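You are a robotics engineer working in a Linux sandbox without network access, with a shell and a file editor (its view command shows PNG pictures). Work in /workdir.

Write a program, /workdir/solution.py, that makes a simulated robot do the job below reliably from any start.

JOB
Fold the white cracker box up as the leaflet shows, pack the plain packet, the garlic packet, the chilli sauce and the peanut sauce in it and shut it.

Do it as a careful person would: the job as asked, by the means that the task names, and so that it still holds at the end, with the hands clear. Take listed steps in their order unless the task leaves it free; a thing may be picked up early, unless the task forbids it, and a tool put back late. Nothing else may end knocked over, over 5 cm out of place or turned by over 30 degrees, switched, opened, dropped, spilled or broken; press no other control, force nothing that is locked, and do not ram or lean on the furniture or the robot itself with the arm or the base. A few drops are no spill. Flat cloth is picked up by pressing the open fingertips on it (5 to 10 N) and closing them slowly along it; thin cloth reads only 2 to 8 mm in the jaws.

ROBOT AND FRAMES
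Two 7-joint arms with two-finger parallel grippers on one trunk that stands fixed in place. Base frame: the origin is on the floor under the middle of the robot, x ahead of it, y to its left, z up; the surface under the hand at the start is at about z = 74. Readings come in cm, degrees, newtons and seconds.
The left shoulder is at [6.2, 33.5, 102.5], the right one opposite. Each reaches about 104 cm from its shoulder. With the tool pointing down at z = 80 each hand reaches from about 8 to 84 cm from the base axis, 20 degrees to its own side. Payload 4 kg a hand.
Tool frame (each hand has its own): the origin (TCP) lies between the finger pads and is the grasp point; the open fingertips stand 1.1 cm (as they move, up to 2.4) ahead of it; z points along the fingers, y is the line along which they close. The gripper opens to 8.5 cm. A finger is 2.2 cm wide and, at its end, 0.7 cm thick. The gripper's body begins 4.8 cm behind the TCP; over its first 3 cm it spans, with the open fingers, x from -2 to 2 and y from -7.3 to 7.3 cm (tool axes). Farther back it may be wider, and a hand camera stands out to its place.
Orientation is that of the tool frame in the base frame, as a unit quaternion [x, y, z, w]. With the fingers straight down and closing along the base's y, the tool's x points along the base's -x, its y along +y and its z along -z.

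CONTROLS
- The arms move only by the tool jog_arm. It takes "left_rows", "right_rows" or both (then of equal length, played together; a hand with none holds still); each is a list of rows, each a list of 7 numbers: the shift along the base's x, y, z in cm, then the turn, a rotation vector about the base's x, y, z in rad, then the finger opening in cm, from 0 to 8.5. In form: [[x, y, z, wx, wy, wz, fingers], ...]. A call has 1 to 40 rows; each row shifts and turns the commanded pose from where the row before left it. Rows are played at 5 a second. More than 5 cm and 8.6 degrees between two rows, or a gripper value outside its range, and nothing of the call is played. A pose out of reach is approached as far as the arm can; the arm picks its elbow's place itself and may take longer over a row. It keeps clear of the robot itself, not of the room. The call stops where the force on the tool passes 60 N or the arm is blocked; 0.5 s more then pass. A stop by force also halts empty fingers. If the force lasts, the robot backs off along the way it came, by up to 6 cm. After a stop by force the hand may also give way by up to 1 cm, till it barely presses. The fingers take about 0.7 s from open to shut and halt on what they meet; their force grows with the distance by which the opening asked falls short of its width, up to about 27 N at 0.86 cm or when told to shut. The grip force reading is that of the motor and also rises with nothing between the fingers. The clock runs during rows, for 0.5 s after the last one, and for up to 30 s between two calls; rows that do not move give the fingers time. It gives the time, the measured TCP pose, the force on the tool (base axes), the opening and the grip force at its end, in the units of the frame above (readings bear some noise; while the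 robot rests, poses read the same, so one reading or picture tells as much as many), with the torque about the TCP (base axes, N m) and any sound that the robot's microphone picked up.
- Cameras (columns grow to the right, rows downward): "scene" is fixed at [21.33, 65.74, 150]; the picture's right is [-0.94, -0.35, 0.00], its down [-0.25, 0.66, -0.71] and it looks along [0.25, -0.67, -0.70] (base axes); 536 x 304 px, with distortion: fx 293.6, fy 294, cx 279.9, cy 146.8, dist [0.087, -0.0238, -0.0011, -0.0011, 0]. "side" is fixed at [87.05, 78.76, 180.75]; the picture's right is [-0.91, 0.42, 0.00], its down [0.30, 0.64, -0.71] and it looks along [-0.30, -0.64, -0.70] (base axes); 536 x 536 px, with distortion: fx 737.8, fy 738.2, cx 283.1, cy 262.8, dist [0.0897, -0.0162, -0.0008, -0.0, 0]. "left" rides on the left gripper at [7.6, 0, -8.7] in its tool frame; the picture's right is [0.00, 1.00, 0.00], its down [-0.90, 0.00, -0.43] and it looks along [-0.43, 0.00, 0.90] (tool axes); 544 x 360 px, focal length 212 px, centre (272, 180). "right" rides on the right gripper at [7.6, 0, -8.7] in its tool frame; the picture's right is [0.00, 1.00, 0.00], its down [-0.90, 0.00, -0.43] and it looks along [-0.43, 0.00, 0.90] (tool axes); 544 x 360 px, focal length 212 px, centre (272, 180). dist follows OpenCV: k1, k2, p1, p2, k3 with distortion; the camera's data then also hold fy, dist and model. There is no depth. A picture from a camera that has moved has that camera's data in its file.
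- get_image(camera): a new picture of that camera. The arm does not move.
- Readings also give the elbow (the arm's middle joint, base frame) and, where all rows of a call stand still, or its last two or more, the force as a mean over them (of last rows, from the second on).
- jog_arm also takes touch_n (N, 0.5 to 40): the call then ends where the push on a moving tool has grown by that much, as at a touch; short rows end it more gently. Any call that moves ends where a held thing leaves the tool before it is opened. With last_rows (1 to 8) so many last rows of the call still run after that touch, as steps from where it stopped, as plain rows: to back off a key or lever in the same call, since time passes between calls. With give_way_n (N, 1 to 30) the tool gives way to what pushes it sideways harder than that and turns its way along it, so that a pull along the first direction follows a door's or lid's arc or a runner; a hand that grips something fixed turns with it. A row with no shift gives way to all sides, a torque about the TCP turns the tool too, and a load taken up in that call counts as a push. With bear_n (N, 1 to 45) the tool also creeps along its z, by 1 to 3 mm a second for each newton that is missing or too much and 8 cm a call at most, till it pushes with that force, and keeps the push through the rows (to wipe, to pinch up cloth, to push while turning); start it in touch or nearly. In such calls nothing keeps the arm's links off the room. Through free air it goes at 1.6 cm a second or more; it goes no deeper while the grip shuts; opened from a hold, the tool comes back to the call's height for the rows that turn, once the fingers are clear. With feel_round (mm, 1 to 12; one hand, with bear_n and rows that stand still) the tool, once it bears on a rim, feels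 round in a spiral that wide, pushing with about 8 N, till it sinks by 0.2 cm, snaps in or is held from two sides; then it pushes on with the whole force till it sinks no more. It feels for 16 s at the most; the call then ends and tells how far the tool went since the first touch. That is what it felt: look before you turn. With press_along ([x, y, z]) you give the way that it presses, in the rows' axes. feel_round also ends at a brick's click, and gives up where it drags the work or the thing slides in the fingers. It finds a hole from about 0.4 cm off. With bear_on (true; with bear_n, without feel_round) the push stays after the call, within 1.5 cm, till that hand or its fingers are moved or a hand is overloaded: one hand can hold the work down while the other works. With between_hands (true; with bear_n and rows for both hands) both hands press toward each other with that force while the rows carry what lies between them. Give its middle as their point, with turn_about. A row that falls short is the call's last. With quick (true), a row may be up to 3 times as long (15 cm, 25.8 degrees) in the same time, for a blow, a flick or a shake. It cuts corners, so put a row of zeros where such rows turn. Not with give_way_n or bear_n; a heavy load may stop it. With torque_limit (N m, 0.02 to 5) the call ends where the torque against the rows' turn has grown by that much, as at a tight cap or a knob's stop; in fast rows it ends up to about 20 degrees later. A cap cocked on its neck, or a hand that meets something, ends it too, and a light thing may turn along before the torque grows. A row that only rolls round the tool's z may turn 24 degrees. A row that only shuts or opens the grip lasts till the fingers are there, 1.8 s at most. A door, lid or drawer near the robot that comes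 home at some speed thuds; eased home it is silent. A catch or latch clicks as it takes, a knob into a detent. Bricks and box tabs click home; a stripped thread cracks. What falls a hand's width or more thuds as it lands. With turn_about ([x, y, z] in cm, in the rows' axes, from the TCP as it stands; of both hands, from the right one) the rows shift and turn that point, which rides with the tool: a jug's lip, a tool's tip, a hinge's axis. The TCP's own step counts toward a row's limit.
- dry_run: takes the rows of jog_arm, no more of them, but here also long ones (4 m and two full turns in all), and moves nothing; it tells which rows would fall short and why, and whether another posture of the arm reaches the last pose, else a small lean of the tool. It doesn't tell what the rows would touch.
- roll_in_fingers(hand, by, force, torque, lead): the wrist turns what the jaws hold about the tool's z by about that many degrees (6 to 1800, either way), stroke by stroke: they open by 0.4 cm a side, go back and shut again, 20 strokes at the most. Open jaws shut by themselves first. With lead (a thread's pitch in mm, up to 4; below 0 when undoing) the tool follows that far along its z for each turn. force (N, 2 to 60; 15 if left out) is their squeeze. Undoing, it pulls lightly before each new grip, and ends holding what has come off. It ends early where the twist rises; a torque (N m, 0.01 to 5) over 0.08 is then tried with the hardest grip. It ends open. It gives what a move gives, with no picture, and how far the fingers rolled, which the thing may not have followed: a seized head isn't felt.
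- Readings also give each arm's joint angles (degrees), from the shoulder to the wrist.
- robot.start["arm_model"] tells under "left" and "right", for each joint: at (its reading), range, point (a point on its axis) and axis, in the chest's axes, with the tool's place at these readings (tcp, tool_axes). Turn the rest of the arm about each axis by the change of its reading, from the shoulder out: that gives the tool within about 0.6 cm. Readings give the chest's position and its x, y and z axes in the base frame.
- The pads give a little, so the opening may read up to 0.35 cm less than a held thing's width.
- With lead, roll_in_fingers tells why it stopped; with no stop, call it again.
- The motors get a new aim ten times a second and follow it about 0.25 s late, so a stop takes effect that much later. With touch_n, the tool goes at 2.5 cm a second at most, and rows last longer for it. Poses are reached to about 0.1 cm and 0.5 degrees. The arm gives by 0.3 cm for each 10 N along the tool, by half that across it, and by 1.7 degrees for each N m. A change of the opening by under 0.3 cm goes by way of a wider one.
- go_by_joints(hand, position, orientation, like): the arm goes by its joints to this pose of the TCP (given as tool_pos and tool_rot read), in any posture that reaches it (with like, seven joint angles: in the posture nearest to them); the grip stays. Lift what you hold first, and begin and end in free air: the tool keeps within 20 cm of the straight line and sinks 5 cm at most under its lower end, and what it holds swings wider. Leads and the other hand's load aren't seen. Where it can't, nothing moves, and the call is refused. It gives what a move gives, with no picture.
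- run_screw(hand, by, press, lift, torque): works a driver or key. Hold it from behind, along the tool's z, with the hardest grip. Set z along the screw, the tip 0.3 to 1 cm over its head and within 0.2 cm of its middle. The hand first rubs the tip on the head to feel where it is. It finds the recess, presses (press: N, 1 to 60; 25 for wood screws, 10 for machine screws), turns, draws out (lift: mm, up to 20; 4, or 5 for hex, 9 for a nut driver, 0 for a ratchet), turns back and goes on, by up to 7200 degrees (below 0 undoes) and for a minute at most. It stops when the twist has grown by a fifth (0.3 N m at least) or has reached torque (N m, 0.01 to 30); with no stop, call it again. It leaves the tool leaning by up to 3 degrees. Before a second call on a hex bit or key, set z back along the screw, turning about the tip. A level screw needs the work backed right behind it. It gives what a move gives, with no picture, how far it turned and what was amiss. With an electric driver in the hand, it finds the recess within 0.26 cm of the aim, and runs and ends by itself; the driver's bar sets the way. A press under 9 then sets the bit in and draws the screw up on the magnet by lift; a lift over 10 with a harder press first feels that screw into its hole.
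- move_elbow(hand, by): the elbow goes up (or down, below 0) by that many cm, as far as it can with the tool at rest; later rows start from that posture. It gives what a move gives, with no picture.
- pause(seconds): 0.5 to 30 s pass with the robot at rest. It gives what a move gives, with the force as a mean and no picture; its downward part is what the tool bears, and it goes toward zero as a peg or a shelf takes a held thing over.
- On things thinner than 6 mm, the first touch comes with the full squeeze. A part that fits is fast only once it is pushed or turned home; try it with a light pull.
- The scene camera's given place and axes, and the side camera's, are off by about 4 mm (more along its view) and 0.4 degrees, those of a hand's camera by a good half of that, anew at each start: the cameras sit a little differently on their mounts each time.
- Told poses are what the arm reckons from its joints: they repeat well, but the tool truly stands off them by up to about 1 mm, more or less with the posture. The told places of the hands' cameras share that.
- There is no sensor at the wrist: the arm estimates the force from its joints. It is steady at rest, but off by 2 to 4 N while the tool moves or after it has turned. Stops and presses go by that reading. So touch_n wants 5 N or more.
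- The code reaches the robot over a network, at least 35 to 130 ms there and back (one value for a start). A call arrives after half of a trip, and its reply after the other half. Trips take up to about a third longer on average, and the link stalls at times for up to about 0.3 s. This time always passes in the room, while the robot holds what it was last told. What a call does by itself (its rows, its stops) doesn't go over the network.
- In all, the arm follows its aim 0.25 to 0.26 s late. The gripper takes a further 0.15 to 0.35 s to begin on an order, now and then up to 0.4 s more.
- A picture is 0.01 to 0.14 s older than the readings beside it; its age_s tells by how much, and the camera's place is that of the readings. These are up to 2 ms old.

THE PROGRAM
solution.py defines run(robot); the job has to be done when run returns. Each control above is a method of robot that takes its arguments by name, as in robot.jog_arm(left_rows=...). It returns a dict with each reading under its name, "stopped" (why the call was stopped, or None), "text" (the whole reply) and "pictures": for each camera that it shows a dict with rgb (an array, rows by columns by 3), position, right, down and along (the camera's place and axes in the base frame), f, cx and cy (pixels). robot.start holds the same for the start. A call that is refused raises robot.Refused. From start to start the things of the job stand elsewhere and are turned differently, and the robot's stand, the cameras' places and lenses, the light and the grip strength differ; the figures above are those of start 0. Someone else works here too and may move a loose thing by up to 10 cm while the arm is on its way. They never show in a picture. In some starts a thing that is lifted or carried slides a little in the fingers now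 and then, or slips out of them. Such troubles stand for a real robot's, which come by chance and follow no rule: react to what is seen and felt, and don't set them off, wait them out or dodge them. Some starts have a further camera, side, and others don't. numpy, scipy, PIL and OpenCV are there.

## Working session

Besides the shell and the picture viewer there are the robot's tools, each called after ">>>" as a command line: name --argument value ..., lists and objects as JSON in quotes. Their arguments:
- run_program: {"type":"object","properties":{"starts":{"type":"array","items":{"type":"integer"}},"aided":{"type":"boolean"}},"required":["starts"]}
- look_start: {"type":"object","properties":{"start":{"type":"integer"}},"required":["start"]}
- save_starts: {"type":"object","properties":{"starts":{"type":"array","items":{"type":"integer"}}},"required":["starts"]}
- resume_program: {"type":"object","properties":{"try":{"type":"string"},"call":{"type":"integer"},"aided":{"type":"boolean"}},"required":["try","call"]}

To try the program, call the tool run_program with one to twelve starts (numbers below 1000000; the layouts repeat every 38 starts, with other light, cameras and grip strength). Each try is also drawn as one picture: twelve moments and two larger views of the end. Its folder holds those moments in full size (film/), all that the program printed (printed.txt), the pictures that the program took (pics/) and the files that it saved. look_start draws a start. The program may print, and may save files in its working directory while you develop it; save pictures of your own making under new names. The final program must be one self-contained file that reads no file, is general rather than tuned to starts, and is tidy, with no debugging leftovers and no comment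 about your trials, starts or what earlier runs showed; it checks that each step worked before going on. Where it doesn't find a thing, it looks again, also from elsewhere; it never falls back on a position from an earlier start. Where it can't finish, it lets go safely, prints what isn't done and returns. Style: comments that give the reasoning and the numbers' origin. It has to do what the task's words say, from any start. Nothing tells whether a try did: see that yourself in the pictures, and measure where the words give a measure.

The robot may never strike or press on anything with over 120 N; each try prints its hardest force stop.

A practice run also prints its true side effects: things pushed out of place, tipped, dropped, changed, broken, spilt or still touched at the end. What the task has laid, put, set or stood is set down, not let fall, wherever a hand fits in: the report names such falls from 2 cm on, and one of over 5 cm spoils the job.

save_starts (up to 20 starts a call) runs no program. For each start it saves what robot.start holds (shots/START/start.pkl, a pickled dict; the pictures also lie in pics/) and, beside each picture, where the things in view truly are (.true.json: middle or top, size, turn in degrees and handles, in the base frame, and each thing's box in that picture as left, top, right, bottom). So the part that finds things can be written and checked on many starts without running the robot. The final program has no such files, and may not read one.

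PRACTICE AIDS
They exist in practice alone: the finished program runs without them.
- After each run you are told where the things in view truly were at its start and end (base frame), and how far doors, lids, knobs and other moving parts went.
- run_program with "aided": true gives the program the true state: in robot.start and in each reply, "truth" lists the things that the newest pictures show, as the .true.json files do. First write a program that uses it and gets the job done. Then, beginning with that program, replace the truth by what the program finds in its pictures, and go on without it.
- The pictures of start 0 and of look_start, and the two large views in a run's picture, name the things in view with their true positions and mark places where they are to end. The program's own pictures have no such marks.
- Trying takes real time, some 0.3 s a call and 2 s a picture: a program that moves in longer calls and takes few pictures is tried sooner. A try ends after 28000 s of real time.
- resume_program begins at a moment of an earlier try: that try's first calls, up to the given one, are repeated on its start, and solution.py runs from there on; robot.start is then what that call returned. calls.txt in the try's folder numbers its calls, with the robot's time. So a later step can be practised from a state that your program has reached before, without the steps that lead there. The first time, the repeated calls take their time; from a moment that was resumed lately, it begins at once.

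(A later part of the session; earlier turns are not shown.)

>>> run_program --starts '[0,2,10,12,15,21,25,33]' --aided true

```text
start 0: the program crashed; ended at 14 s after 6 calls; force stops 0; side effects: none; picture: runs/040_start0/film.png
truly, at the start (base frame, cm): white cracker box middle [42.6, 1.0, 74.1], turned 7.0 degrees; plain packet middle [37.1, -39.3, 75.7], turned -35.0 degrees; white cracker box inside top [42.6, 1.2, 74.3], turned 7.0 degrees; garlic packet middle [51.4, -29.9, 75.7], turned 180.0 degrees; chilli sauce middle [38.8, -28.4, 75.7], turned 44.0 degrees; peanut sauce middle [59.7, -17.4, 75.7], turned 169.0 degrees; white cracker box left side middle [30.6, -0.6, 74.1], turned to -0.0 degrees (shut 90.0, open 0.0); white cracker box back wall middle [41.2, 11.5, 74.1], turned to -0.0 degrees (shut 90.0, open 0.0); white cracker box left back ear middle [29.3, 9.9, 74.1], turned to 0.0 degrees (shut 90.0, open 0.0); white cracker box front wall middle [44.0, -9.5, 74.1], turned to -0.0 degrees (shut 90.0, open 0.0); white cracker box left front ear middle [32.0, -11.2, 74.1], turned to -0.0 degrees (shut 90.0, open 0.0); white cracker box wall top middle [44.3, -12.2, 74.1], turned to -0.0 degrees (shut 90.0, open 0.0); white cracker box right side middle [54.6, 2.5, 74.1], turned to 0.0 degrees (shut 90.0, open 0.0); white cracker box lid middle [39.9, 21.4, 74.1], turned to -0.0 degrees (shut 90.0, open 0.0); white cracker box right back ear middle [53.2, 13.0, 74.1], turned to 0.0 degrees (shut 90.0, open 0.0); white cracker box left lid wing middle [28.9, 20.3, 74.1], turned to 0.0 degrees (shut 90.0, open 0.0)
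truly, at the end (base frame, cm): white cracker box middle [42.6, 1.0, 74.1], turned 7.0 degrees; plain packet middle [37.1, -39.3, 75.7], turned -35.0 degrees; white cracker box inside top [42.6, 1.2, 74.3], turned 7.0 degrees; garlic packet middle [51.4, -29.9, 75.7], turned 180.0 degrees; chilli sauce middle [38.8, -28.4, 75.7], turned 44.0 degrees; peanut sauce middle [59.7, -17.4, 75.7], turned 169.0 degrees; white cracker box inner wall middle [44.7, -14.9, 74.1], turned to -0.0 degrees (shut 90.0, open 0.0); white cracker box wall top middle [44.3, -12.2, 74.1], turned to -0.0 degrees (shut 90.0, open 0.0); white cracker box back wall middle [41.2, 11.5, 74.1], turned to -0.0 degrees (shut 90.0, open 0.0); white cracker box left front ear middle [32.0, -11.2, 74.1], turned to -0.0 degrees (shut 90.0, open 0.0); white cracker box front wall middle [44.0, -9.5, 74.1], turned to -0.0 degrees (shut 90.0, open 0.0); white cracker box left back ear middle [29.3, 9.9, 74.1], turned to 0.0 degrees (shut 90.0, open 0.0); white cracker box lid middle [39.9, 21.4, 74.1], turned to -0.0 degrees (shut 90.0, open 0.0); white cracker box left side middle [30.6, -0.6, 74.1], turned to -0.0 degrees (shut 90.0, open 0.0); white cracker box left lid wing middle [28.9, 20.3, 74.1], turned to 0.0 degrees (shut 90.0, open 0.0); white cracker box right back ear middle [53.2, 13.0, 74.1], turned to 0.0 degrees (shut 90.0, open 0.0)
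truly, parts that move: white cracker box left side turns from 90 (shut) to 0 (open) degrees: -0 at the start, -0 to -0 on the way, -0 at the end; white cracker box back wall turns from 90 (shut) to 0 (open) degrees: -0 at the start, -0 to -0 on the way, -0 at the end; white cracker box left back ear turns from 90 (shut) to 0 (open) degrees: 0 at the start, 0 to 0 on the way, 0 at the end; white cracker box front wall turns from 90 (shut) to 0 (open) degrees: -0 at the start, -0 to -0 on the way, -0 at the end; white cracker box left front ear turns from 90 (shut) to 0 (open) degrees: -0 at the start, -0 to -0 on the way, -0 at the end; white cracker box wall top turns from 90 (shut) to 0 (open) degrees: -0 at the start, -0 to -0 on the way, -0 at the end; white cracker box right side turns from 90 (shut) to 0 (open) degrees: 0 at the start, 0 to 0 on the way, 0 at the end; white cracker box lid turns from 90 (shut) to 0 (open) degrees: -0 at the start, -0 to -0 on the way, -0 at the end
Traceback (most recent call last):
  File "solution.py", line 615, in run
    go('left',P(-3,8,32,-EX)); go('left',P(0,10,32,-EY)); a.view('scene')
    ~~^^^^^^^^^^^^^^^^^^^^^^^
  File "solution.py", line 612, in go
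    try: a.travel(h,p); a.view(h)
                        ~~~~~~^^^
  File "solution.py", line 473, in view
    picture = self.call('get_image', camera=camera)['pictures'][camera]
              ~~~~~~~~~^^^^^^^^^^^^^^^^^^^^^^^^^^^^
  File "solution.py", line 590, in _dcall
    _pk.dump(dict(cam=c,pic=p,truth=_D['new'],opening=r.get(c+'_opening'),mount=self.mount.get(c),joints={h:r[h+'_joint angles'] for h in HANDS},ctx=_D.get('ctx')),open('v%03d_%s.pkl'%(_D['n'],c),'wb'))
                                                                                                            ~^^^^^^^^^^^^^^^^^^^
KeyError: 'left_joint angles'

start 2: the program crashed; ended at 12 s after 6 calls; force stops 0; side effects: none; picture: runs/040_start2/film.png
truly, at the start (base frame, cm): white cracker box middle [60.0, 6.4, 74.1], turned -5.0 degrees; plain packet middle [48.3, -40.2, 75.7], turned 86.0 degrees; white cracker box inside top [60.0, 6.6, 74.3], turned -5.0 degrees; garlic packet middle [56.8, -38.3, 75.7], turned 85.0 degrees; chilli sauce middle [79.4, -35.5, 75.7], turned -144.0 degrees; peanut sauce middle [58.5, -21.0, 75.7], turned -54.0 degrees; white cracker box left side middle [47.9, 7.5, 74.1], turned to 0.0 degrees (shut 90.0, open 0.0); white cracker box left front ear middle [47.0, -3.2, 74.1], turned to -0.0 degrees (shut 90.0, open 0.0); white cracker box left back ear middle [49.0, 18.0, 74.1], turned to 0.0 degrees (shut 90.0, open 0.0); white cracker box front wall middle [59.0, -4.1, 74.1], turned to -0.0 degrees (shut 90.0, open 0.0); white cracker box wall top middle [58.7, -6.9, 74.1], turned to -0.0 degrees (shut 90.0, open 0.0); white cracker box inner wall middle [58.5, -9.5, 74.1], turned to 0.0 degrees (shut 90.0, open 0.0);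 white cracker box back wall middle [61.0, 16.9, 74.1], turned to -0.0 degrees (shut 90.0, open 0.0); white cracker box left lid wing middle [50.9, 28.3, 74.1], turned to 0.0 degrees (shut 90.0, open 0.0); slotted post middle [48.5, 39.2, 82.0], turned -90.0 degrees; white cracker box lid middle [61.9, 26.9, 74.1], turned to 0.0 degrees (shut 90.0, open 0.0)
truly, at the end (base frame, cm): white cracker box middle [60.0, 6.4, 74.1], turned -5.0 degrees; plain packet middle [48.3, -40.2, 75.7], turned 86.0 degrees; white cracker box inside top [60.0, 6.6, 74.3], turned -5.0 degrees; garlic packet middle [56.8, -38.3, 75.7], turned 85.0 degrees; chilli sauce middle [79.4, -35.5, 75.7], turned -144.0 degrees; peanut sauce middle [58.5, -21.0, 75.7], turned -54.0 degrees; white cracker box back wall middle [61.0, 16.9, 74.1], turned to -0.0 degrees (shut 90.0, open 0.0); white cracker box left back ear middle [49.0, 18.0, 74.1], turned to 0.0 degrees (shut 90.0, open 0.0); white cracker box left side middle [47.9, 7.5, 74.1], turned to 0.0 degrees (shut 90.0, open 0.0); white cracker box lid middle [61.9, 26.9, 74.1], turned to 0.0 degrees (shut 90.0, open 0.0); white cracker box right back ear middle [72.9, 15.7, 74.1], turned to 0.0 degrees (shut 90.0, open 0.0); white cracker box right side middle [72.0, 5.3, 74.1], turned to 0.0 degrees (shut 90.0, open 0.0); white cracker box left lid wing middle [50.9, 28.3, 74.1], turned to 0.0 degrees (shut 90.0, open 0.0); white cracker box front wall middle [59.0, -4.1, 74.1], turned to -0.0 degrees (shut 90.0, open 0.0); white cracker box left front ear middle [47.0, -3.2, 74.1], turned to -0.0 degrees (shut 90.0, open 0.0); slotted post middle [48.5, 39.2, 82.0], turned -90.0 degrees
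truly, parts that move: white cracker box left side turns from 90 (shut) to 0 (open) degrees: 0 at the start, 0 to 0 on the way, 0 at the end; white cracker box left front ear turns from 90 (shut) to 0 (open) degrees: -0 at the start, -0 to -0 on the way, -0 at the end; white cracker box left back ear turns from 90 (shut) to 0 (open) degrees: 0 at the start, 0 to 0 on the way, 0 at the end; white cracker box front wall turns from 90 (shut) to 0 (open) degrees: -0 at the start, -0 to -0 on the way, -0 at the end; white cracker box wall top turns from 90 (shut) to 0 (open) degrees: -0 at the start, -0 to -0 on the way, -0 at the end; white cracker box inner wall turns from 90 (shut) to 0 (open) degrees: 0 at the start, 0 to 0 on the way, 0 at the end; white cracker box back wall turns from 90 (shut) to 0 (open) degrees: -0 at the start, -0 to -0 on the way, -0 at the end; white cracker box left lid wing turns from 90 (shut) to 0 (open) degrees: 0 at the start, 0 to 0 on the way, 0 at the end
Traceback (most recent call last):
  File "solution.py", line 615, in run
    go('left',P(-3,8,32,-EX)); go('left',P(0,10,32,-EY)); a.view('scene')
    ~~^^^^^^^^^^^^^^^^^^^^^^^
  File "solution.py", line 612, in go
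    try: a.travel(h,p); a.view(h)
                        ~~~~~~^^^
  File "solution.py", line 473, in view
    picture = self.call('get_image', camera=camera)['pictures'][camera]
              ~~~~~~~~~^^^^^^^^^^^^^^^^^^^^^^^^^^^^
  File "solution.py", line 590, in _dcall
    _pk.dump(dict(cam=c,pic=p,truth=_D['new'],opening=r.get(c+'_opening'),mount=self.mount.get(c),joints={h:r[h+'_joint angles'] for h in HANDS},ctx=_D.get('ctx')),open('v%03d_%s.pkl'%(_D['n'],c),'wb'))
                                                                                                            ~^^^^^^^^^^^^^^^^^^^
KeyError: 'left_joint angles'

start 10: the program crashed; ended at 15 s after 6 calls; force stops 0; side effects: none; picture: runs/040_start10/film.png
truly, at the start (base frame, cm): white cracker box middle [53.8, -13.9, 74.1], turned -11.0 degrees; plain packet middle [43.6, -42.8, 75.7], turned -178.0 degrees; white cracker box inside top [53.9, -13.7, 74.3], turned -11.0 degrees; garlic packet middle [59.1, -40.3, 75.7], turned 104.0 degrees; chilli sauce middle [76.9, -31.5, 75.7], turned -126.0 degrees; peanut sauce middle [68.8, -44.2, 75.7], turned 78.0 degrees; white cracker box left back ear middle [44.1, -1.2, 74.1], turned to 0.0 degrees (shut 90.0, open 0.0); white cracker box left side middle [42.0, -11.5, 74.1], turned to 0.0 degrees (shut 90.0, open 0.0); white cracker box left lid wing middle [47.1, 8.8, 74.1], turned to 0.0 degrees (shut 90.0, open 0.0); white cracker box back wall middle [55.9, -3.5, 74.1], turned to -0.0 degrees (shut 90.0, open 0.0); white cracker box left front ear middle [39.9, -22.1, 74.1], turned to -0.0 degrees (shut 90.0, open 0.0); white cracker box lid middle [57.9, 6.3, 74.1], turned to 0.0 degrees (shut 90.0, open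 0.0); white cracker box front wall middle [51.8, -24.3, 74.1], turned to -0.0 degrees (shut 90.0, open 0.0); white cracker box lid flap middle [59.8, 15.8, 74.1], turned to 0.0 degrees (shut 90.0, open 0.0); white cracker box wall top middle [51.2, -26.9, 74.1], turned to -0.0 degrees (shut 90.0, open 0.0); slotted post middle [43.5, 34.2, 82.0], turned -90.0 degrees
truly, at the end (base frame, cm): white cracker box middle [53.8, -13.9, 74.1], turned -11.0 degrees; plain packet middle [43.6, -42.8, 75.7], turned -178.0 degrees; white cracker box inside top [53.9, -13.7, 74.3], turned -11.0 degrees; garlic packet middle [59.1, -40.3, 75.7], turned 104.0 degrees; chilli sauce middle [76.9, -31.5, 75.7], turned -126.0 degrees; peanut sauce middle [68.8, -44.2, 75.7], turned 78.0 degrees; white cracker box left front ear middle [39.9, -22.1, 74.1], turned to -0.0 degrees (shut 90.0, open 0.0); white cracker box left side middle [42.0, -11.5, 74.1], turned to 0.0 degrees (shut 90.0, open 0.0); white cracker box back wall middle [55.9, -3.5, 74.1], turned to -0.0 degrees (shut 90.0, open 0.0); white cracker box front wall middle [51.8, -24.3, 74.1], turned to -0.0 degrees (shut 90.0, open 0.0); white cracker box wall top middle [51.2, -26.9, 74.1], turned to -0.0 degrees (shut 90.0, open 0.0); white cracker box left back ear middle [44.1, -1.2, 74.1], turned to 0.0 degrees (shut 90.0, open 0.0); white cracker box inner wall middle [50.7, -29.6, 74.1], turned to 0.0 degrees (shut 90.0, open 0.0); white cracker box lid middle [57.9, 6.3, 74.1], turned to 0.0 degrees (shut 90.0, open 0.0); white cracker box right back ear middle [67.7, -5.9, 74.1], turned to 0.0 degrees (shut 90.0, open 0.0); white cracker box left lid wing middle [47.1, 8.8, 74.1], turned to 0.0 degrees (shut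 90.0, open 0.0)
truly, parts that move: white cracker box left back ear turns from 90 (shut) to 0 (open) degrees: 0 at the start, 0 to 0 on the way, 0 at the end; white cracker box left side turns from 90 (shut) to 0 (open) degrees: 0 at the start, 0 to 0 on the way, 0 at the end; white cracker box left lid wing turns from 90 (shut) to 0 (open) degrees: 0 at the start, 0 to 0 on the way, 0 at the end; white cracker box back wall turns from 90 (shut) to 0 (open) degrees: -0 at the start, -0 to -0 on the way, -0 at the end; white cracker box left front ear turns from 90 (shut) to 0 (open) degrees: -0 at the start, -0 to -0 on the way, -0 at the end; white cracker box lid turns from 90 (shut) to 0 (open) degrees: 0 at the start, 0 to 0 on the way, 0 at the end; white cracker box front wall turns from 90 (shut) to 0 (open) degrees: -0 at the start, -0 to -0 on the way, -0 at the end; white cracker box lid flap turns from 90 (shut) to 0 (open) degrees: 0 at the start, 0 to 0 on the way, 0 at the end
Traceback (most recent call last):
  File "solution.py", line 615, in run
    go('left',P(-3,8,32,-EX)); go('left',P(0,10,32,-EY)); a.view('scene')
    ~~^^^^^^^^^^^^^^^^^^^^^^^
  File "solution.py", line 612, in go
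    try: a.travel(h,p); a.view(h)
                        ~~~~~~^^^
  File "solution.py", line 473, in view
    picture = self.call('get_image', camera=camera)['pictures'][camera]
              ~~~~~~~~~^^^^^^^^^^^^^^^^^^^^^^^^^^^^
  File "solution.py", line 590, in _dcall
    _pk.dump(dict(cam=c,pic=p,truth=_D['new'],opening=r.get(c+'_opening'),mount=self.mount.get(c),joints={h:r[h+'_joint angles'] for h in HANDS},ctx=_D.get('ctx')),open('v%03d_%s.pkl'%(_D['n'],c),'wb'))
                                                                                                            ~^^^^^^^^^^^^^^^^^^^
KeyError: 'left_joint angles'

start 12: the program crashed; ended at 11 s after 4 calls; force stops 0; side effects: none; picture: runs/040_start12/film.png
truly, at the start (base frame, cm): white cracker box middle [58.5, -13.2, 74.1], turned -28.0 degrees; plain packet middle [74.4, -34.4, 75.7], turned 90.0 degrees; white cracker box inside top [58.6, -13.1, 74.3], turned -28.0 degrees; garlic packet middle [68.0, -46.0, 75.7], turned 140.0 degrees; chilli sauce middle [56.4, -43.5, 75.7], turned -22.0 degrees; peanut sauce middle [45.2, -39.9, 75.7], turned -159.0 degrees; white cracker box left side middle [47.9, -7.6, 74.1], turned to 0.0 degrees (shut 90.0, open 0.0); white cracker box left front ear middle [42.9, -17.1, 74.1], turned to -0.0 degrees (shut 90.0, open 0.0); white cracker box left back ear middle [52.8, 1.7, 74.1], turned to 0.0 degrees (shut 90.0, open 0.0); white cracker box front wall middle [53.6, -22.6, 74.1], turned to -0.0 degrees (shut 90.0, open 0.0); white cracker box inner wall middle [51.0, -27.4, 74.1], turned to 0.0 degrees (shut 90.0, open 0.0); white cracker box wall top middle [52.3, -25.0, 74.1], turned to -0.0 degrees (shut 90.0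, open 0.0); white cracker box left lid wing middle [58.5, 10.4, 74.1], turned to 0.0 degrees (shut 90.0, open 0.0); white cracker box back wall middle [63.5, -3.9, 74.1], turned to -0.0 degrees (shut 90.0, open 0.0); slotted post middle [48.5, 29.2, 82.0], turned -90.0 degrees; white cracker box lid middle [68.2, 5.0, 74.1], turned to 0.0 degrees (shut 90.0, open 0.0)
truly, at the end (base frame, cm): white cracker box middle [58.5, -13.2, 74.1], turned -28.0 degrees; plain packet middle [74.4, -34.4, 75.7], turned 90.0 degrees; white cracker box inside top [58.6, -13.1, 74.3], turned -28.0 degrees; garlic packet middle [68.0, -46.0, 75.7], turned 140.0 degrees; chilli sauce middle [56.4, -43.5, 75.7], turned -22.0 degrees; peanut sauce middle [45.2, -39.9, 75.7], turned -159.0 degrees; slotted post middle [48.5, 29.2, 82.0], turned -90.0 degrees; slotted post middle [48.5, 34.4, 82.0], turned -90.0 degrees; white cracker box left front ear middle [42.9, -17.1, 74.1], turned to -0.0 degrees (shut 90.0, open 0.0); slotted post middle [48.5, 39.6, 82.0], turned -90.0 degrees; white cracker box inner wall middle [51.0, -27.4, 74.1], turned to 0.0 degrees (shut 90.0, open 0.0); white cracker box wall top middle [52.3, -25.0, 74.1], turned to -0.0 degrees (shut 90.0, open 0.0); white cracker box front wall middle [53.6, -22.6, 74.1], turned to -0.0 degrees (shut 90.0, open 0.0); white cracker box left side middle [47.9, -7.6, 74.1], turned to 0.0 degrees (shut 90.0, open 0.0); blue pane middle [59.7, 36.5, 81.4], turned -90.0 degrees; post holder middle [48.5, 37.0, 75.1], turned -90.0 degrees
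truly, parts that move: white cracker box left side turns from 90 (shut) to 0 (open) degrees: 0 at the start, 0 to 0 on the way, 0 at the end; white cracker box left front ear turns from 90 (shut) to 0 (open) degrees: -0 at the start, -0 to -0 on the way, -0 at the end; white cracker box left back ear turns from 90 (shut) to 0 (open) degrees: 0 at the start, 0 to 0 on the way, 0 at the end; white cracker box front wall turns from 90 (shut) to 0 (open) degrees: -0 at the start, -0 to -0 on the way, -0 at the end; white cracker box inner wall turns from 90 (shut) to 0 (open) degrees: 0 at the start, 0 to 0 on the way, 0 at the end; white cracker box wall top turns from 90 (shut) to 0 (open) degrees: -0 at the start, -0 to -0 on the way, -0 at the end; white cracker box left lid wing turns from 90 (shut) to 0 (open) degrees: 0 at the start, 0 to 0 on the way, 0 at the end; white cracker box back wall turns from 90 (shut) to 0 (open) degrees: -0 at the start, -0 to -0 on the way, -0 at the end
Traceback (most recent call last):
  File "solution.py", line 615, in run
    go('left',P(-3,8,32,-EX)); go('left',P(0,10,32,-EY)); a.view('scene')
                                                          ~~~~~~^^^^^^^^^
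  File "solution.py", line 473, in view
    picture = self.call('get_image', camera=camera)['pictures'][camera]
              ~~~~~~~~~^^^^^^^^^^^^^^^^^^^^^^^^^^^^
  File "solution.py", line 590, in _dcall
    _pk.dump(dict(cam=c,pic=p,truth=_D['new'],opening=r.get(c+'_opening'),mount=self.mount.get(c),joints={h:r[h+'_joint angles'] for h in HANDS},ctx=_D.get('ctx')),open('v%03d_%s.pkl'%(_D['n'],c),'wb'))
                                                                                                            ~^^^^^^^^^^^^^^^^^^^
KeyError: 'left_joint angles'

start 15: the program crashed; ended at 15 s after 6 calls; force stops 0; side effects: none; picture: runs/040_start15/film.png
truly, at the start (base frame, cm): white cracker box middle [54.2, -13.2, 74.1], turned 24.0 degrees; plain packet middle [41.0, -33.0, 75.7], turned 46.0 degrees; white cracker box inside top [54.1, -13.1, 74.3], turned 24.0 degrees; garlic packet middle [53.9, -42.8, 75.7], turned -3.0 degrees; chilli sauce middle [73.6, -39.9, 75.7], turned 89.0 degrees; peanut sauce middle [64.4, -37.8, 75.7], turned 134.0 degrees; white cracker box left lid wing middle [35.5, 1.3, 74.1], turned to 0.0 degrees (shut 90.0, open 0.0); white cracker box left back ear middle [38.9, -8.6, 74.1], turned to 0.0 degrees (shut 90.0, open 0.0); white cracker box lid middle [45.7, 5.6, 74.1], turned to -0.0 degrees (shut 90.0, open 0.0); white cracker box back wall middle [49.9, -3.6, 74.1], turned to -0.0 degrees (shut 90.0, open 0.0); white cracker box lid flap middle [41.8, 14.3, 74.1], turned to 0.0 degrees (shut 90.0, open 0.0); white cracker box left side middle [43.2, -18.2, 74.1], turned to 0.0 degrees (shut 90.0, open 0.0); white cracker box left front ear middle [47.7, -28.0, 74.1], turned to -0.0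 degrees (shut 90.0, open 0.0); white cracker box right lid wing middle [55.6, 10.4, 74.1], turned to 0.0 degrees (shut 90.0, open 0.0); white cracker box right back ear middle [60.9, 1.3, 74.1], turned to 0.0 degrees (shut 90.0, open 0.0); slotted post middle [43.5, 34.2, 82.0], turned -90.0 degrees
truly, at the end (base frame, cm): white cracker box middle [54.2, -13.2, 74.1], turned 24.0 degrees; plain packet middle [41.0, -33.0, 75.7], turned 46.0 degrees; white cracker box inside top [54.1, -13.1, 74.3], turned 24.0 degrees; garlic packet middle [53.9, -42.8, 75.7], turned -3.0 degrees; chilli sauce middle [73.6, -39.9, 75.7], turned 89.0 degrees; peanut sauce middle [64.4, -37.8, 75.7], turned 134.0 degrees; white cracker box left side middle [43.2, -18.2, 74.1], turned to 0.0 degrees (shut 90.0, open 0.0); white cracker box left front ear middle [47.7, -28.0, 74.1], turned to -0.0 degrees (shut 90.0, open 0.0); white cracker box back wall middle [49.9, -3.6, 74.1], turned to -0.0 degrees (shut 90.0, open 0.0); white cracker box left back ear middle [38.9, -8.6, 74.1], turned to 0.0 degrees (shut 90.0, open 0.0); white cracker box lid middle [45.7, 5.6, 74.1], turned to -0.0 degrees (shut 90.0, open 0.0); white cracker box left lid wing middle [35.5, 1.3, 74.1], turned to 0.0 degrees (shut 90.0, open 0.0); white cracker box right back ear middle [60.9, 1.3, 74.1], turned to 0.0 degrees (shut 90.0, open 0.0); white cracker box front wall middle [58.6, -22.9, 74.1], turned to -0.0 degrees (shut 90.0, open 0.0); white cracker box right side middle [65.2, -8.3, 74.1], turned to 0.0 degrees (shut 90.0, open 0.0); white cracker box wall top middle [59.7, -25.4, 74.1], turned to -0.0 degrees (shut 90.0, open 0.0)
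truly, parts that move: white cracker box left lid wing turns from 90 (shut) to 0 (open) degrees: 0 at the start, 0 to 0 on the way, 0 at the end; white cracker box left back ear turns from 90 (shut) to 0 (open) degrees: 0 at the start, 0 to 0 on the way, 0 at the end; white cracker box lid turns from 90 (shut) to 0 (open) degrees: -0 at the start, -0 to -0 on the way, -0 at the end; white cracker box back wall turns from 90 (shut) to 0 (open) degrees: -0 at the start, -0 to -0 on the way, -0 at the end; white cracker box lid flap turns from 90 (shut) to 0 (open) degrees: 0 at the start, 0 to 0 on the way, 0 at the end; white cracker box left side turns from 90 (shut) to 0 (open) degrees: 0 at the start, 0 to 0 on the way, 0 at the end; white cracker box left front ear turns from 90 (shut) to 0 (open) degrees: -0 at the start, -0 to -0 on the way, -0 at the end; white cracker box right lid wing turns from 90 (shut) to 0 (open) degrees: 0 at the start, 0 to 0 on the way, 0 at the end
Traceback (most recent call last):
  File "solution.py", line 615, in run
    go('left',P(-3,8,32,-EX)); go('left',P(0,10,32,-EY)); a.view('scene')
    ~~^^^^^^^^^^^^^^^^^^^^^^^
  File "solution.py", line 612, in go
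    try: a.travel(h,p); a.view(h)
                        ~~~~~~^^^
  File "solution.py", line 473, in view
    picture = self.call('get_image', camera=camera)['pictures'][camera]
              ~~~~~~~~~^^^^^^^^^^^^^^^^^^^^^^^^^^^^
  File "solution.py", line 590, in _dcall
    _pk.dump(dict(cam=c,pic=p,truth=_D['new'],opening=r.get(c+'_opening'),mount=self.mount.get(c),joints={h:r[h+'_joint angles'] for h in HANDS},ctx=_D.get('ctx')),open('v%03d_%s.pkl'%(_D['n'],c),'wb'))
                                                                                                            ~^^^^^^^^^^^^^^^^^^^
KeyError: 'left_joint angles'

start 21: the program crashed; ended at 15 s after 6 calls; force stops 0; side effects: none; picture: runs/040_start21/film.png
truly, at the start (base frame, cm): white cracker box middle [45.3, 3.3, 74.1], turned 27.0 degrees; plain packet middle [39.3, -21.4, 75.7], turned 100.0 degrees; white cracker box inside top [45.2, 3.5, 74.3], turned 27.0 degrees; garlic packet middle [53.8, -23.9, 75.7], turned -128.0 degrees; chilli sauce middle [55.1, -36.2, 75.7], turned -131.0 degrees; peanut sauce middle [37.9, -40.2, 75.7], turned 64.0 degrees; white cracker box left side middle [34.5, -2.2, 74.1], turned to 0.0 degrees (shut 90.0, open 0.0); white cracker box left back ear middle [29.7, 7.2, 74.1], turned to 0.0 degrees (shut 90.0, open 0.0); white cracker box back wall middle [40.4, 12.8, 74.1], turned to -0.0 degrees (shut 90.0, open 0.0); white cracker box left front ear middle [39.4, -11.7, 74.1], turned to -0.0 degrees (shut 90.0, open 0.0); white cracker box front wall middle [50.1, -6.1, 74.1], turned to -0.0 degrees (shut 90.0, open 0.0); white cracker box wall top middle [51.3, -8.5, 74.1], turned to -0.0 degrees (shut 90.0, open 0.0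); white cracker box inner wall middle [52.5, -10.9, 74.1], turned to -0.0 degrees (shut 90.0, open 0.0); white cracker box left lid wing middle [25.9, 16.9, 74.1], turned to 0.0 degrees (shut 90.0, open 0.0); white cracker box right side middle [56.0, 8.8, 74.1], turned to 0.0 degrees (shut 90.0, open 0.0); white cracker box lid middle [35.8, 21.7, 74.1], turned to -0.0 degrees (shut 90.0, open 0.0)
truly, at the end (base frame, cm): white cracker box middle [45.3, 3.3, 74.1], turned 27.0 degrees; plain packet middle [39.3, -21.4, 75.7], turned 100.0 degrees; white cracker box inside top [45.2, 3.5, 74.3], turned 27.0 degrees; garlic packet middle [53.8, -23.9, 75.7], turned -128.0 degrees; chilli sauce middle [55.1, -36.2, 75.7], turned -131.0 degrees; peanut sauce middle [37.9, -40.2, 75.7], turned 64.0 degrees; white cracker box left front ear middle [39.4, -11.7, 74.1], turned to -0.0 degrees (shut 90.0, open 0.0); white cracker box back wall middle [40.4, 12.8, 74.1], turned to -0.0 degrees (shut 90.0, open 0.0); white cracker box left back ear middle [29.7, 7.2, 74.1], turned to 0.0 degrees (shut 90.0, open 0.0); white cracker box left side middle [34.5, -2.2, 74.1], turned to 0.0 degrees (shut 90.0, open 0.0); white cracker box lid middle [35.8, 21.7, 74.1], turned to -0.0 degrees (shut 90.0, open 0.0); white cracker box inner wall middle [52.5, -10.9, 74.1], turned to -0.0 degrees (shut 90.0, open 0.0); white cracker box left lid wing middle [25.9, 16.9, 74.1], turned to 0.0 degrees (shut 90.0, open 0.0); white cracker box wall top middle [51.3, -8.5, 74.1], turned to -0.0 degrees (shut 90.0, open 0.0); white cracker box right back ear middle [51.2, 18.2, 74.1], turned to 0.0 degrees (shut 90.0, open 0.0); white cracker box front wall middle [50.1, -6.1, 74.1],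 turned to -0.0 degrees (shut 90.0, open 0.0)
truly, parts that move: white cracker box left side turns from 90 (shut) to 0 (open) degrees: 0 at the start, 0 to 0 on the way, 0 at the end; white cracker box left back ear turns from 90 (shut) to 0 (open) degrees: 0 at the start, 0 to 0 on the way, 0 at the end; white cracker box back wall turns from 90 (shut) to 0 (open) degrees: -0 at the start, -0 to -0 on the way, -0 at the end; white cracker box left front ear turns from 90 (shut) to 0 (open) degrees: -0 at the start, -0 to -0 on the way, -0 at the end; white cracker box front wall turns from 90 (shut) to 0 (open) degrees: -0 at the start, -0 to -0 on the way, -0 at the end; white cracker box wall top turns from 90 (shut) to 0 (open) degrees: -0 at the start, -0 to -0 on the way, -0 at the end; white cracker box inner wall turns from 90 (shut) to 0 (open) degrees: -0 at the start, -0 to -0 on the way, -0 at the end; white cracker box left lid wing turns from 90 (shut) to 0 (open) degrees: 0 at the start, 0 to 0 on the way, 0 at the end
Traceback (most recent call last):
  File "solution.py", line 615, in run
    go('left',P(-3,8,32,-EX)); go('left',P(0,10,32,-EY)); a.view('scene')
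    ~~^^^^^^^^^^^^^^^^^^^^^^^
  File "solution.py", line 612, in go
    try: a.travel(h,p); a.view(h)
                        ~~~~~~^^^
  File "solution.py", line 473, in view
    picture = self.call('get_image', camera=camera)['pictures'][camera]
              ~~~~~~~~~^^^^^^^^^^^^^^^^^^^^^^^^^^^^
  File "solution.py", line 590, in _dcall
    _pk.dump(dict(cam=c,pic=p,truth=_D['new'],opening=r.get(c+'_opening'),mount=self.mount.get(c),joints={h:r[h+'_joint angles'] for h in HANDS},ctx=_D.get('ctx')),open('v%03d_%s.pkl'%(_D['n'],c),'wb'))
                                                                                                            ~^^^^^^^^^^^^^^^^^^^
KeyError: 'left_joint angles'

start 25: the program crashed; ended at 13 s after 6 calls; force stops 0; side effects: none; picture: runs/040_start25/film.png
truly, at the start (base frame, cm): white cracker box middle [53.5, -5.5, 74.1], turned -17.0 degrees; plain packet middle [45.7, -37.9, 75.7], turned -74.0 degrees; white cracker box inside top [53.6, -5.3, 74.3], turned -17.0 degrees; garlic packet middle [55.7, -40.2, 75.7], turned -67.0 degrees; chilli sauce middle [67.8, -31.8, 75.7], turned -176.0 degrees; peanut sauce middle [83.4, -29.1, 75.7], turned -167.0 degrees; white cracker box left side middle [42.0, -2.0, 74.1], turned to 0.0 degrees (shut 90.0, open 0.0); white cracker box inner wall middle [48.9, -20.8, 74.1], turned to 0.0 degrees (shut 90.0, open 0.0); white cracker box left back ear middle [45.0, 8.0, 74.1], turned to 0.0 degrees (shut 90.0, open 0.0); white cracker box wall top middle [49.7, -18.3, 74.1], turned to -0.0 degrees (shut 90.0, open 0.0); white cracker box left front ear middle [38.9, -12.3, 74.1], turned to -0.0 degrees (shut 90.0, open 0.0); white cracker box front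 wall middle [50.5, -15.6, 74.1], turned to -0.0 degrees (shut 90.0, open 0.0); white cracker box back wall middle [56.6, 4.6, 74.1], turned to -0.0 degrees (shut 90.0, open 0.0); white cracker box left lid wing middle [49.0, 17.7, 74.1], turned to 0.0 degrees (shut 90.0, open 0.0); white cracker box right front ear middle [62.0, -19.2, 74.1], turned to -0.0 degrees (shut 90.0, open 0.0); white cracker box lid middle [59.5, 14.3, 74.1], turned to 0.0 degrees (shut 90.0, open 0.0)
truly, at the end (base frame, cm): white cracker box middle [53.5, -5.5, 74.1], turned -17.0 degrees; plain packet middle [45.7, -37.9, 75.7], turned -74.0 degrees; white cracker box inside top [53.6, -5.3, 74.3], turned -17.0 degrees; garlic packet middle [55.7, -40.2, 75.7], turned -67.0 degrees; chilli sauce middle [67.8, -31.8, 75.7], turned -176.0 degrees; peanut sauce middle [83.4, -29.1, 75.7], turned -167.0 degrees; white cracker box left front ear middle [38.9, -12.3, 74.1], turned to -0.0 degrees (shut 90.0, open 0.0); white cracker box inner wall middle [48.9, -20.8, 74.1], turned to 0.0 degrees (shut 90.0, open 0.0); white cracker box back wall middle [56.6, 4.6, 74.1], turned to -0.0 degrees (shut 90.0, open 0.0); white cracker box wall top middle [49.7, -18.3, 74.1], turned to -0.0 degrees (shut 90.0, open 0.0); white cracker box front wall middle [50.5, -15.6, 74.1], turned to -0.0 degrees (shut 90.0, open 0.0); white cracker box left back ear middle [45.0, 8.0, 74.1], turned to 0.0 degrees (shut 90.0, open 0.0); white cracker box left side middle [42.0, -2.0, 74.1], turned to 0.0 degrees (shut 90.0, open 0.0); white cracker box lid middle [59.5, 14.3, 74.1], turned to 0.0 degrees (shut 90.0, open 0.0); white cracker box right back ear middle [68.1, 1.1, 74.1], turned to 0.0 degrees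 (shut 90.0, open 0.0); white cracker box left lid wing middle [49.0, 17.7, 74.1], turned to 0.0 degrees (shut 90.0, open 0.0)
truly, parts that move: white cracker box left side turns from 90 (shut) to 0 (open) degrees: 0 at the start, 0 to 0 on the way, 0 at the end; white cracker box inner wall turns from 90 (shut) to 0 (open) degrees: 0 at the start, 0 to 0 on the way, 0 at the end; white cracker box left back ear turns from 90 (shut) to 0 (open) degrees: 0 at the start, 0 to 0 on the way, 0 at the end; white cracker box wall top turns from 90 (shut) to 0 (open) degrees: -0 at the start, -0 to -0 on the way, -0 at the end; white cracker box left front ear turns from 90 (shut) to 0 (open) degrees: -0 at the start, -0 to -0 on the way, -0 at the end; white cracker box front wall turns from 90 (shut) to 0 (open) degrees: -0 at the start, -0 to -0 on the way, -0 at the end; white cracker box back wall turns from 90 (shut) to 0 (open) degrees: -0 at the start, -0 to -0 on the way, -0 at the end; white cracker box left lid wing turns from 90 (shut) to 0 (open) degrees: 0 at the start, 0 to 0 on the way, 0 at the end
Traceback (most recent call last):
  File "solution.py", line 615, in run
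    go('left',P(-3,8,32,-EX)); go('left',P(0,10,32,-EY)); a.view('scene')
    ~~^^^^^^^^^^^^^^^^^^^^^^^
  File "solution.py", line 612, in go
    try: a.travel(h,p); a.view(h)
                        ~~~~~~^^^
  File "solution.py", line 473, in view
    picture = self.call('get_image', camera=camera)['pictures'][camera]
              ~~~~~~~~~^^^^^^^^^^^^^^^^^^^^^^^^^^^^
  File "solution.py", line 590, in _dcall
    _pk.dump(dict(cam=c,pic=p,truth=_D['new'],opening=r.get(c+'_opening'),mount=self.mount.get(c),joints={h:r[h+'_joint angles'] for h in HANDS},ctx=_D.get('ctx')),open('v%03d_%s.pkl'%(_D['n'],c),'wb'))
                                                                                                            ~^^^^^^^^^^^^^^^^^^^
KeyError: 'left_joint angles'

start 33: the program crashed; ended at 13 s after 6 calls; force stops 0; side effects: none; picture: runs/040_start33/film.png
truly, at the start (base frame, cm): white cracker box middle [63.6, -1.2, 74.1], turned -4.0 degrees; plain packet middle [58.3, -31.1, 75.7], turned 25.0 degrees; white cracker box inside top [63.6, -1.0, 74.3], turned -4.0 degrees; garlic packet middle [70.8, -42.7, 75.7], turned 38.0 degrees; chilli sauce middle [73.8, -32.2, 75.7], turned -125.0 degrees; peanut sauce middle [76.2, -22.9, 75.7], turned 109.0 degrees; white cracker box left back ear middle [52.3, 10.1, 74.1], turned to 0.0 degrees (shut 90.0, open 0.0); white cracker box left side middle [51.6, -0.4, 74.1], turned to 0.0 degrees (shut 90.0, open 0.0); white cracker box left lid wing middle [54.0, 20.5, 74.1], turned to 0.0 degrees (shut 90.0, open 0.0); white cracker box back wall middle [64.3, 9.4, 74.1], turned to -0.0 degrees (shut 90.0, open 0.0); white cracker box left front ear middle [50.9, -11.1, 74.1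], turned to -0.0 degrees (shut 90.0, open 0.0); white cracker box inner wall middle [62.5, -17.2, 74.1], turned to 0.0 degrees (shut 90.0, open 0.0); white cracker box lid middle [65.0, 19.4, 74.1], turned to 0.0 degrees (shut 90.0, open 0.0); slotted post middle [48.5, 39.2, 82.0], turned -90.0 degrees; white cracker box wall top middle [62.7, -14.5, 74.1], turned to -0.0 degrees (shut 90.0, open 0.0); white cracker box front wall middle [62.9, -11.7, 74.1], turned to -0.0 degrees (shut 90.0, open 0.0)
truly, at the end (base frame, cm): white cracker box middle [63.6, -1.2, 74.1], turned -4.0 degrees; plain packet middle [58.3, -31.1, 75.7], turned 25.0 degrees; white cracker box inside top [63.6, -1.0, 74.3], turned -4.0 degrees; garlic packet middle [70.8, -42.7, 75.7], turned 38.0 degrees; chilli sauce middle [73.8, -32.2, 75.7], turned -125.0 degrees; peanut sauce middle [76.2, -22.9, 75.7], turned 109.0 degrees; white cracker box back wall middle [64.3, 9.4, 74.1], turned to -0.0 degrees (shut 90.0, open 0.0); white cracker box left back ear middle [52.3, 10.1, 74.1], turned to 0.0 degrees (shut 90.0, open 0.0); white cracker box left side middle [51.6, -0.4, 74.1], turned to 0.0 degrees (shut 90.0, open 0.0); white cracker box lid middle [65.0, 19.4, 74.1], turned to 0.0 degrees (shut 90.0, open 0.0); white cracker box left front ear middle [50.9, -11.1, 74.1], turned to -0.0 degrees (shut 90.0, open 0.0); white cracker box right back ear middle [76.4, 8.5, 74.1], turned to 0.0 degrees (shut 90.0, open 0.0); white cracker box left lid wing middle [54.0, 20.5, 74.1], turned to 0.0 degrees (shut 90.0, open 0.0); white cracker box right side middle [75.7, -2.0, 74.1], turned to 0.0 degrees (shut 90.0, open 0.0); white cracker box right lid wing middle [76.1, 18.9,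 74.1], turned to 0.0 degrees (shut 90.0, open 0.0); white cracker box front wall middle [62.9, -11.7, 74.1], turned to -0.0 degrees (shut 90.0, open 0.0)
truly, parts that move: white cracker box left back ear turns from 90 (shut) to 0 (open) degrees: 0 at the start, 0 to 0 on the way, 0 at the end; white cracker box left side turns from 90 (shut) to 0 (open) degrees: 0 at the start, 0 to 0 on the way, 0 at the end; white cracker box left lid wing turns from 90 (shut) to 0 (open) degrees: 0 at the start, 0 to 0 on the way, 0 at the end; white cracker box back wall turns from 90 (shut) to 0 (open) degrees: -0 at the start, -0 to -0 on the way, -0 at the end; white cracker box left front ear turns from 90 (shut) to 0 (open) degrees: -0 at the start, -0 to -0 on the way, -0 at the end; white cracker box inner wall turns from 90 (shut) to 0 (open) degrees: 0 at the start, 0 to 0 on the way, 0 at the end; white cracker box lid turns from 90 (shut) to 0 (open) degrees: 0 at the start, 0 to 0 on the way, 0 at the end; white cracker box wall top turns from 90 (shut) to 0 (open) degrees: -0 at the start, -0 to -0 on the way, -0 at the end
Traceback (most recent call last):
  File "solution.py", line 615, in run
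    go('left',P(-3,8,32,-EX)); go('left',P(0,10,32,-EY)); a.view('scene')
    ~~^^^^^^^^^^^^^^^^^^^^^^^
  File "solution.py", line 612, in go
    try: a.travel(h,p); a.view(h)
                        ~~~~~~^^^
  File "solution.py", line 473, in view
    picture = self.call('get_image', camera=camera)['pictures'][camera]
              ~~~~~~~~~^^^^^^^^^^^^^^^^^^^^^^^^^^^^
  File "solution.py", line 590, in _dcall
    _pk.dump(dict(cam=c,pic=p,truth=_D['new'],opening=r.get(c+'_opening'),mount=self.mount.get(c),joints={h:r[h+'_joint angles'] for h in HANDS},ctx=_D.get('ctx')),open('v%03d_%s.pkl'%(_D['n'],c),'wb'))
                                                                                                            ~^^^^^^^^^^^^^^^^^^^
KeyError: 'left_joint angles'
```

```bash
cd /workdir; for d in $(ls -d runs/* | tail -8); do echo $d; cat $d/log.txt; done
```

```text
runs/040_start0
[42.  2.  9.] 0.7661968469619751
byj 6.4 [13.9, 5.4, -5.4, 102.2, 0.5, 72.4, -109.6]
runs/040_start10
[ 54. -14. -12.] 0.8333607912063599
byj 6.3 [15.5, 5.1, -3.6, 102.5, 0.4, 72.1, -109.1]
runs/040_start12
[ 59. -14. -27.] 0.8257409334182739
byj 6.4 [14.5, 5.5, -4.7, 102.0, 0.5, 72.6, -109.4]
T the left hand cannot reach its place
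left 0.0 [26.9, 6.8, 10.4, 96.8, -1.3, 76.5, 163.8] [10.81, 31.21, 144.2]
T the left hand cannot reach its place
left 0.0 [26.9, 6.8, 10.4, 96.8, -1.3, 76.5, 163.8] [10.81, 31.21, 144.2]
runs/040_start15
[ 53. -13.  24.] 0.9048544764518738
byj 6.4 [14.0, 5.5, -5.0, 102.0, 0.3, 72.6, -109.2]
runs/040_start2
[61.  5. -6.] 0.6832189559936523
byj 4.8 [21.4, 5.3, 2.9, 102.2, -0.3, 72.7, -108.2]
runs/040_start21
[45.  3. 27.] 0.7484142780303955
byj 6.3999999999999995 [14.1, 5.4, -5.0, 102.1, 0.3, 72.4, -109.1]
runs/040_start25
[ 54.  -6. -15.] 0.7121831178665161
byj 5.0 [22.2, 5.1, 3.9, 102.3, -0.2, 72.6, -108.4]
runs/040_start33
[64. -1. -3.] 0.8507746458053589
byj 4.5 [21.0, 5.1, 2.3, 102.3, 0.0, 72.5, -108.8]
```

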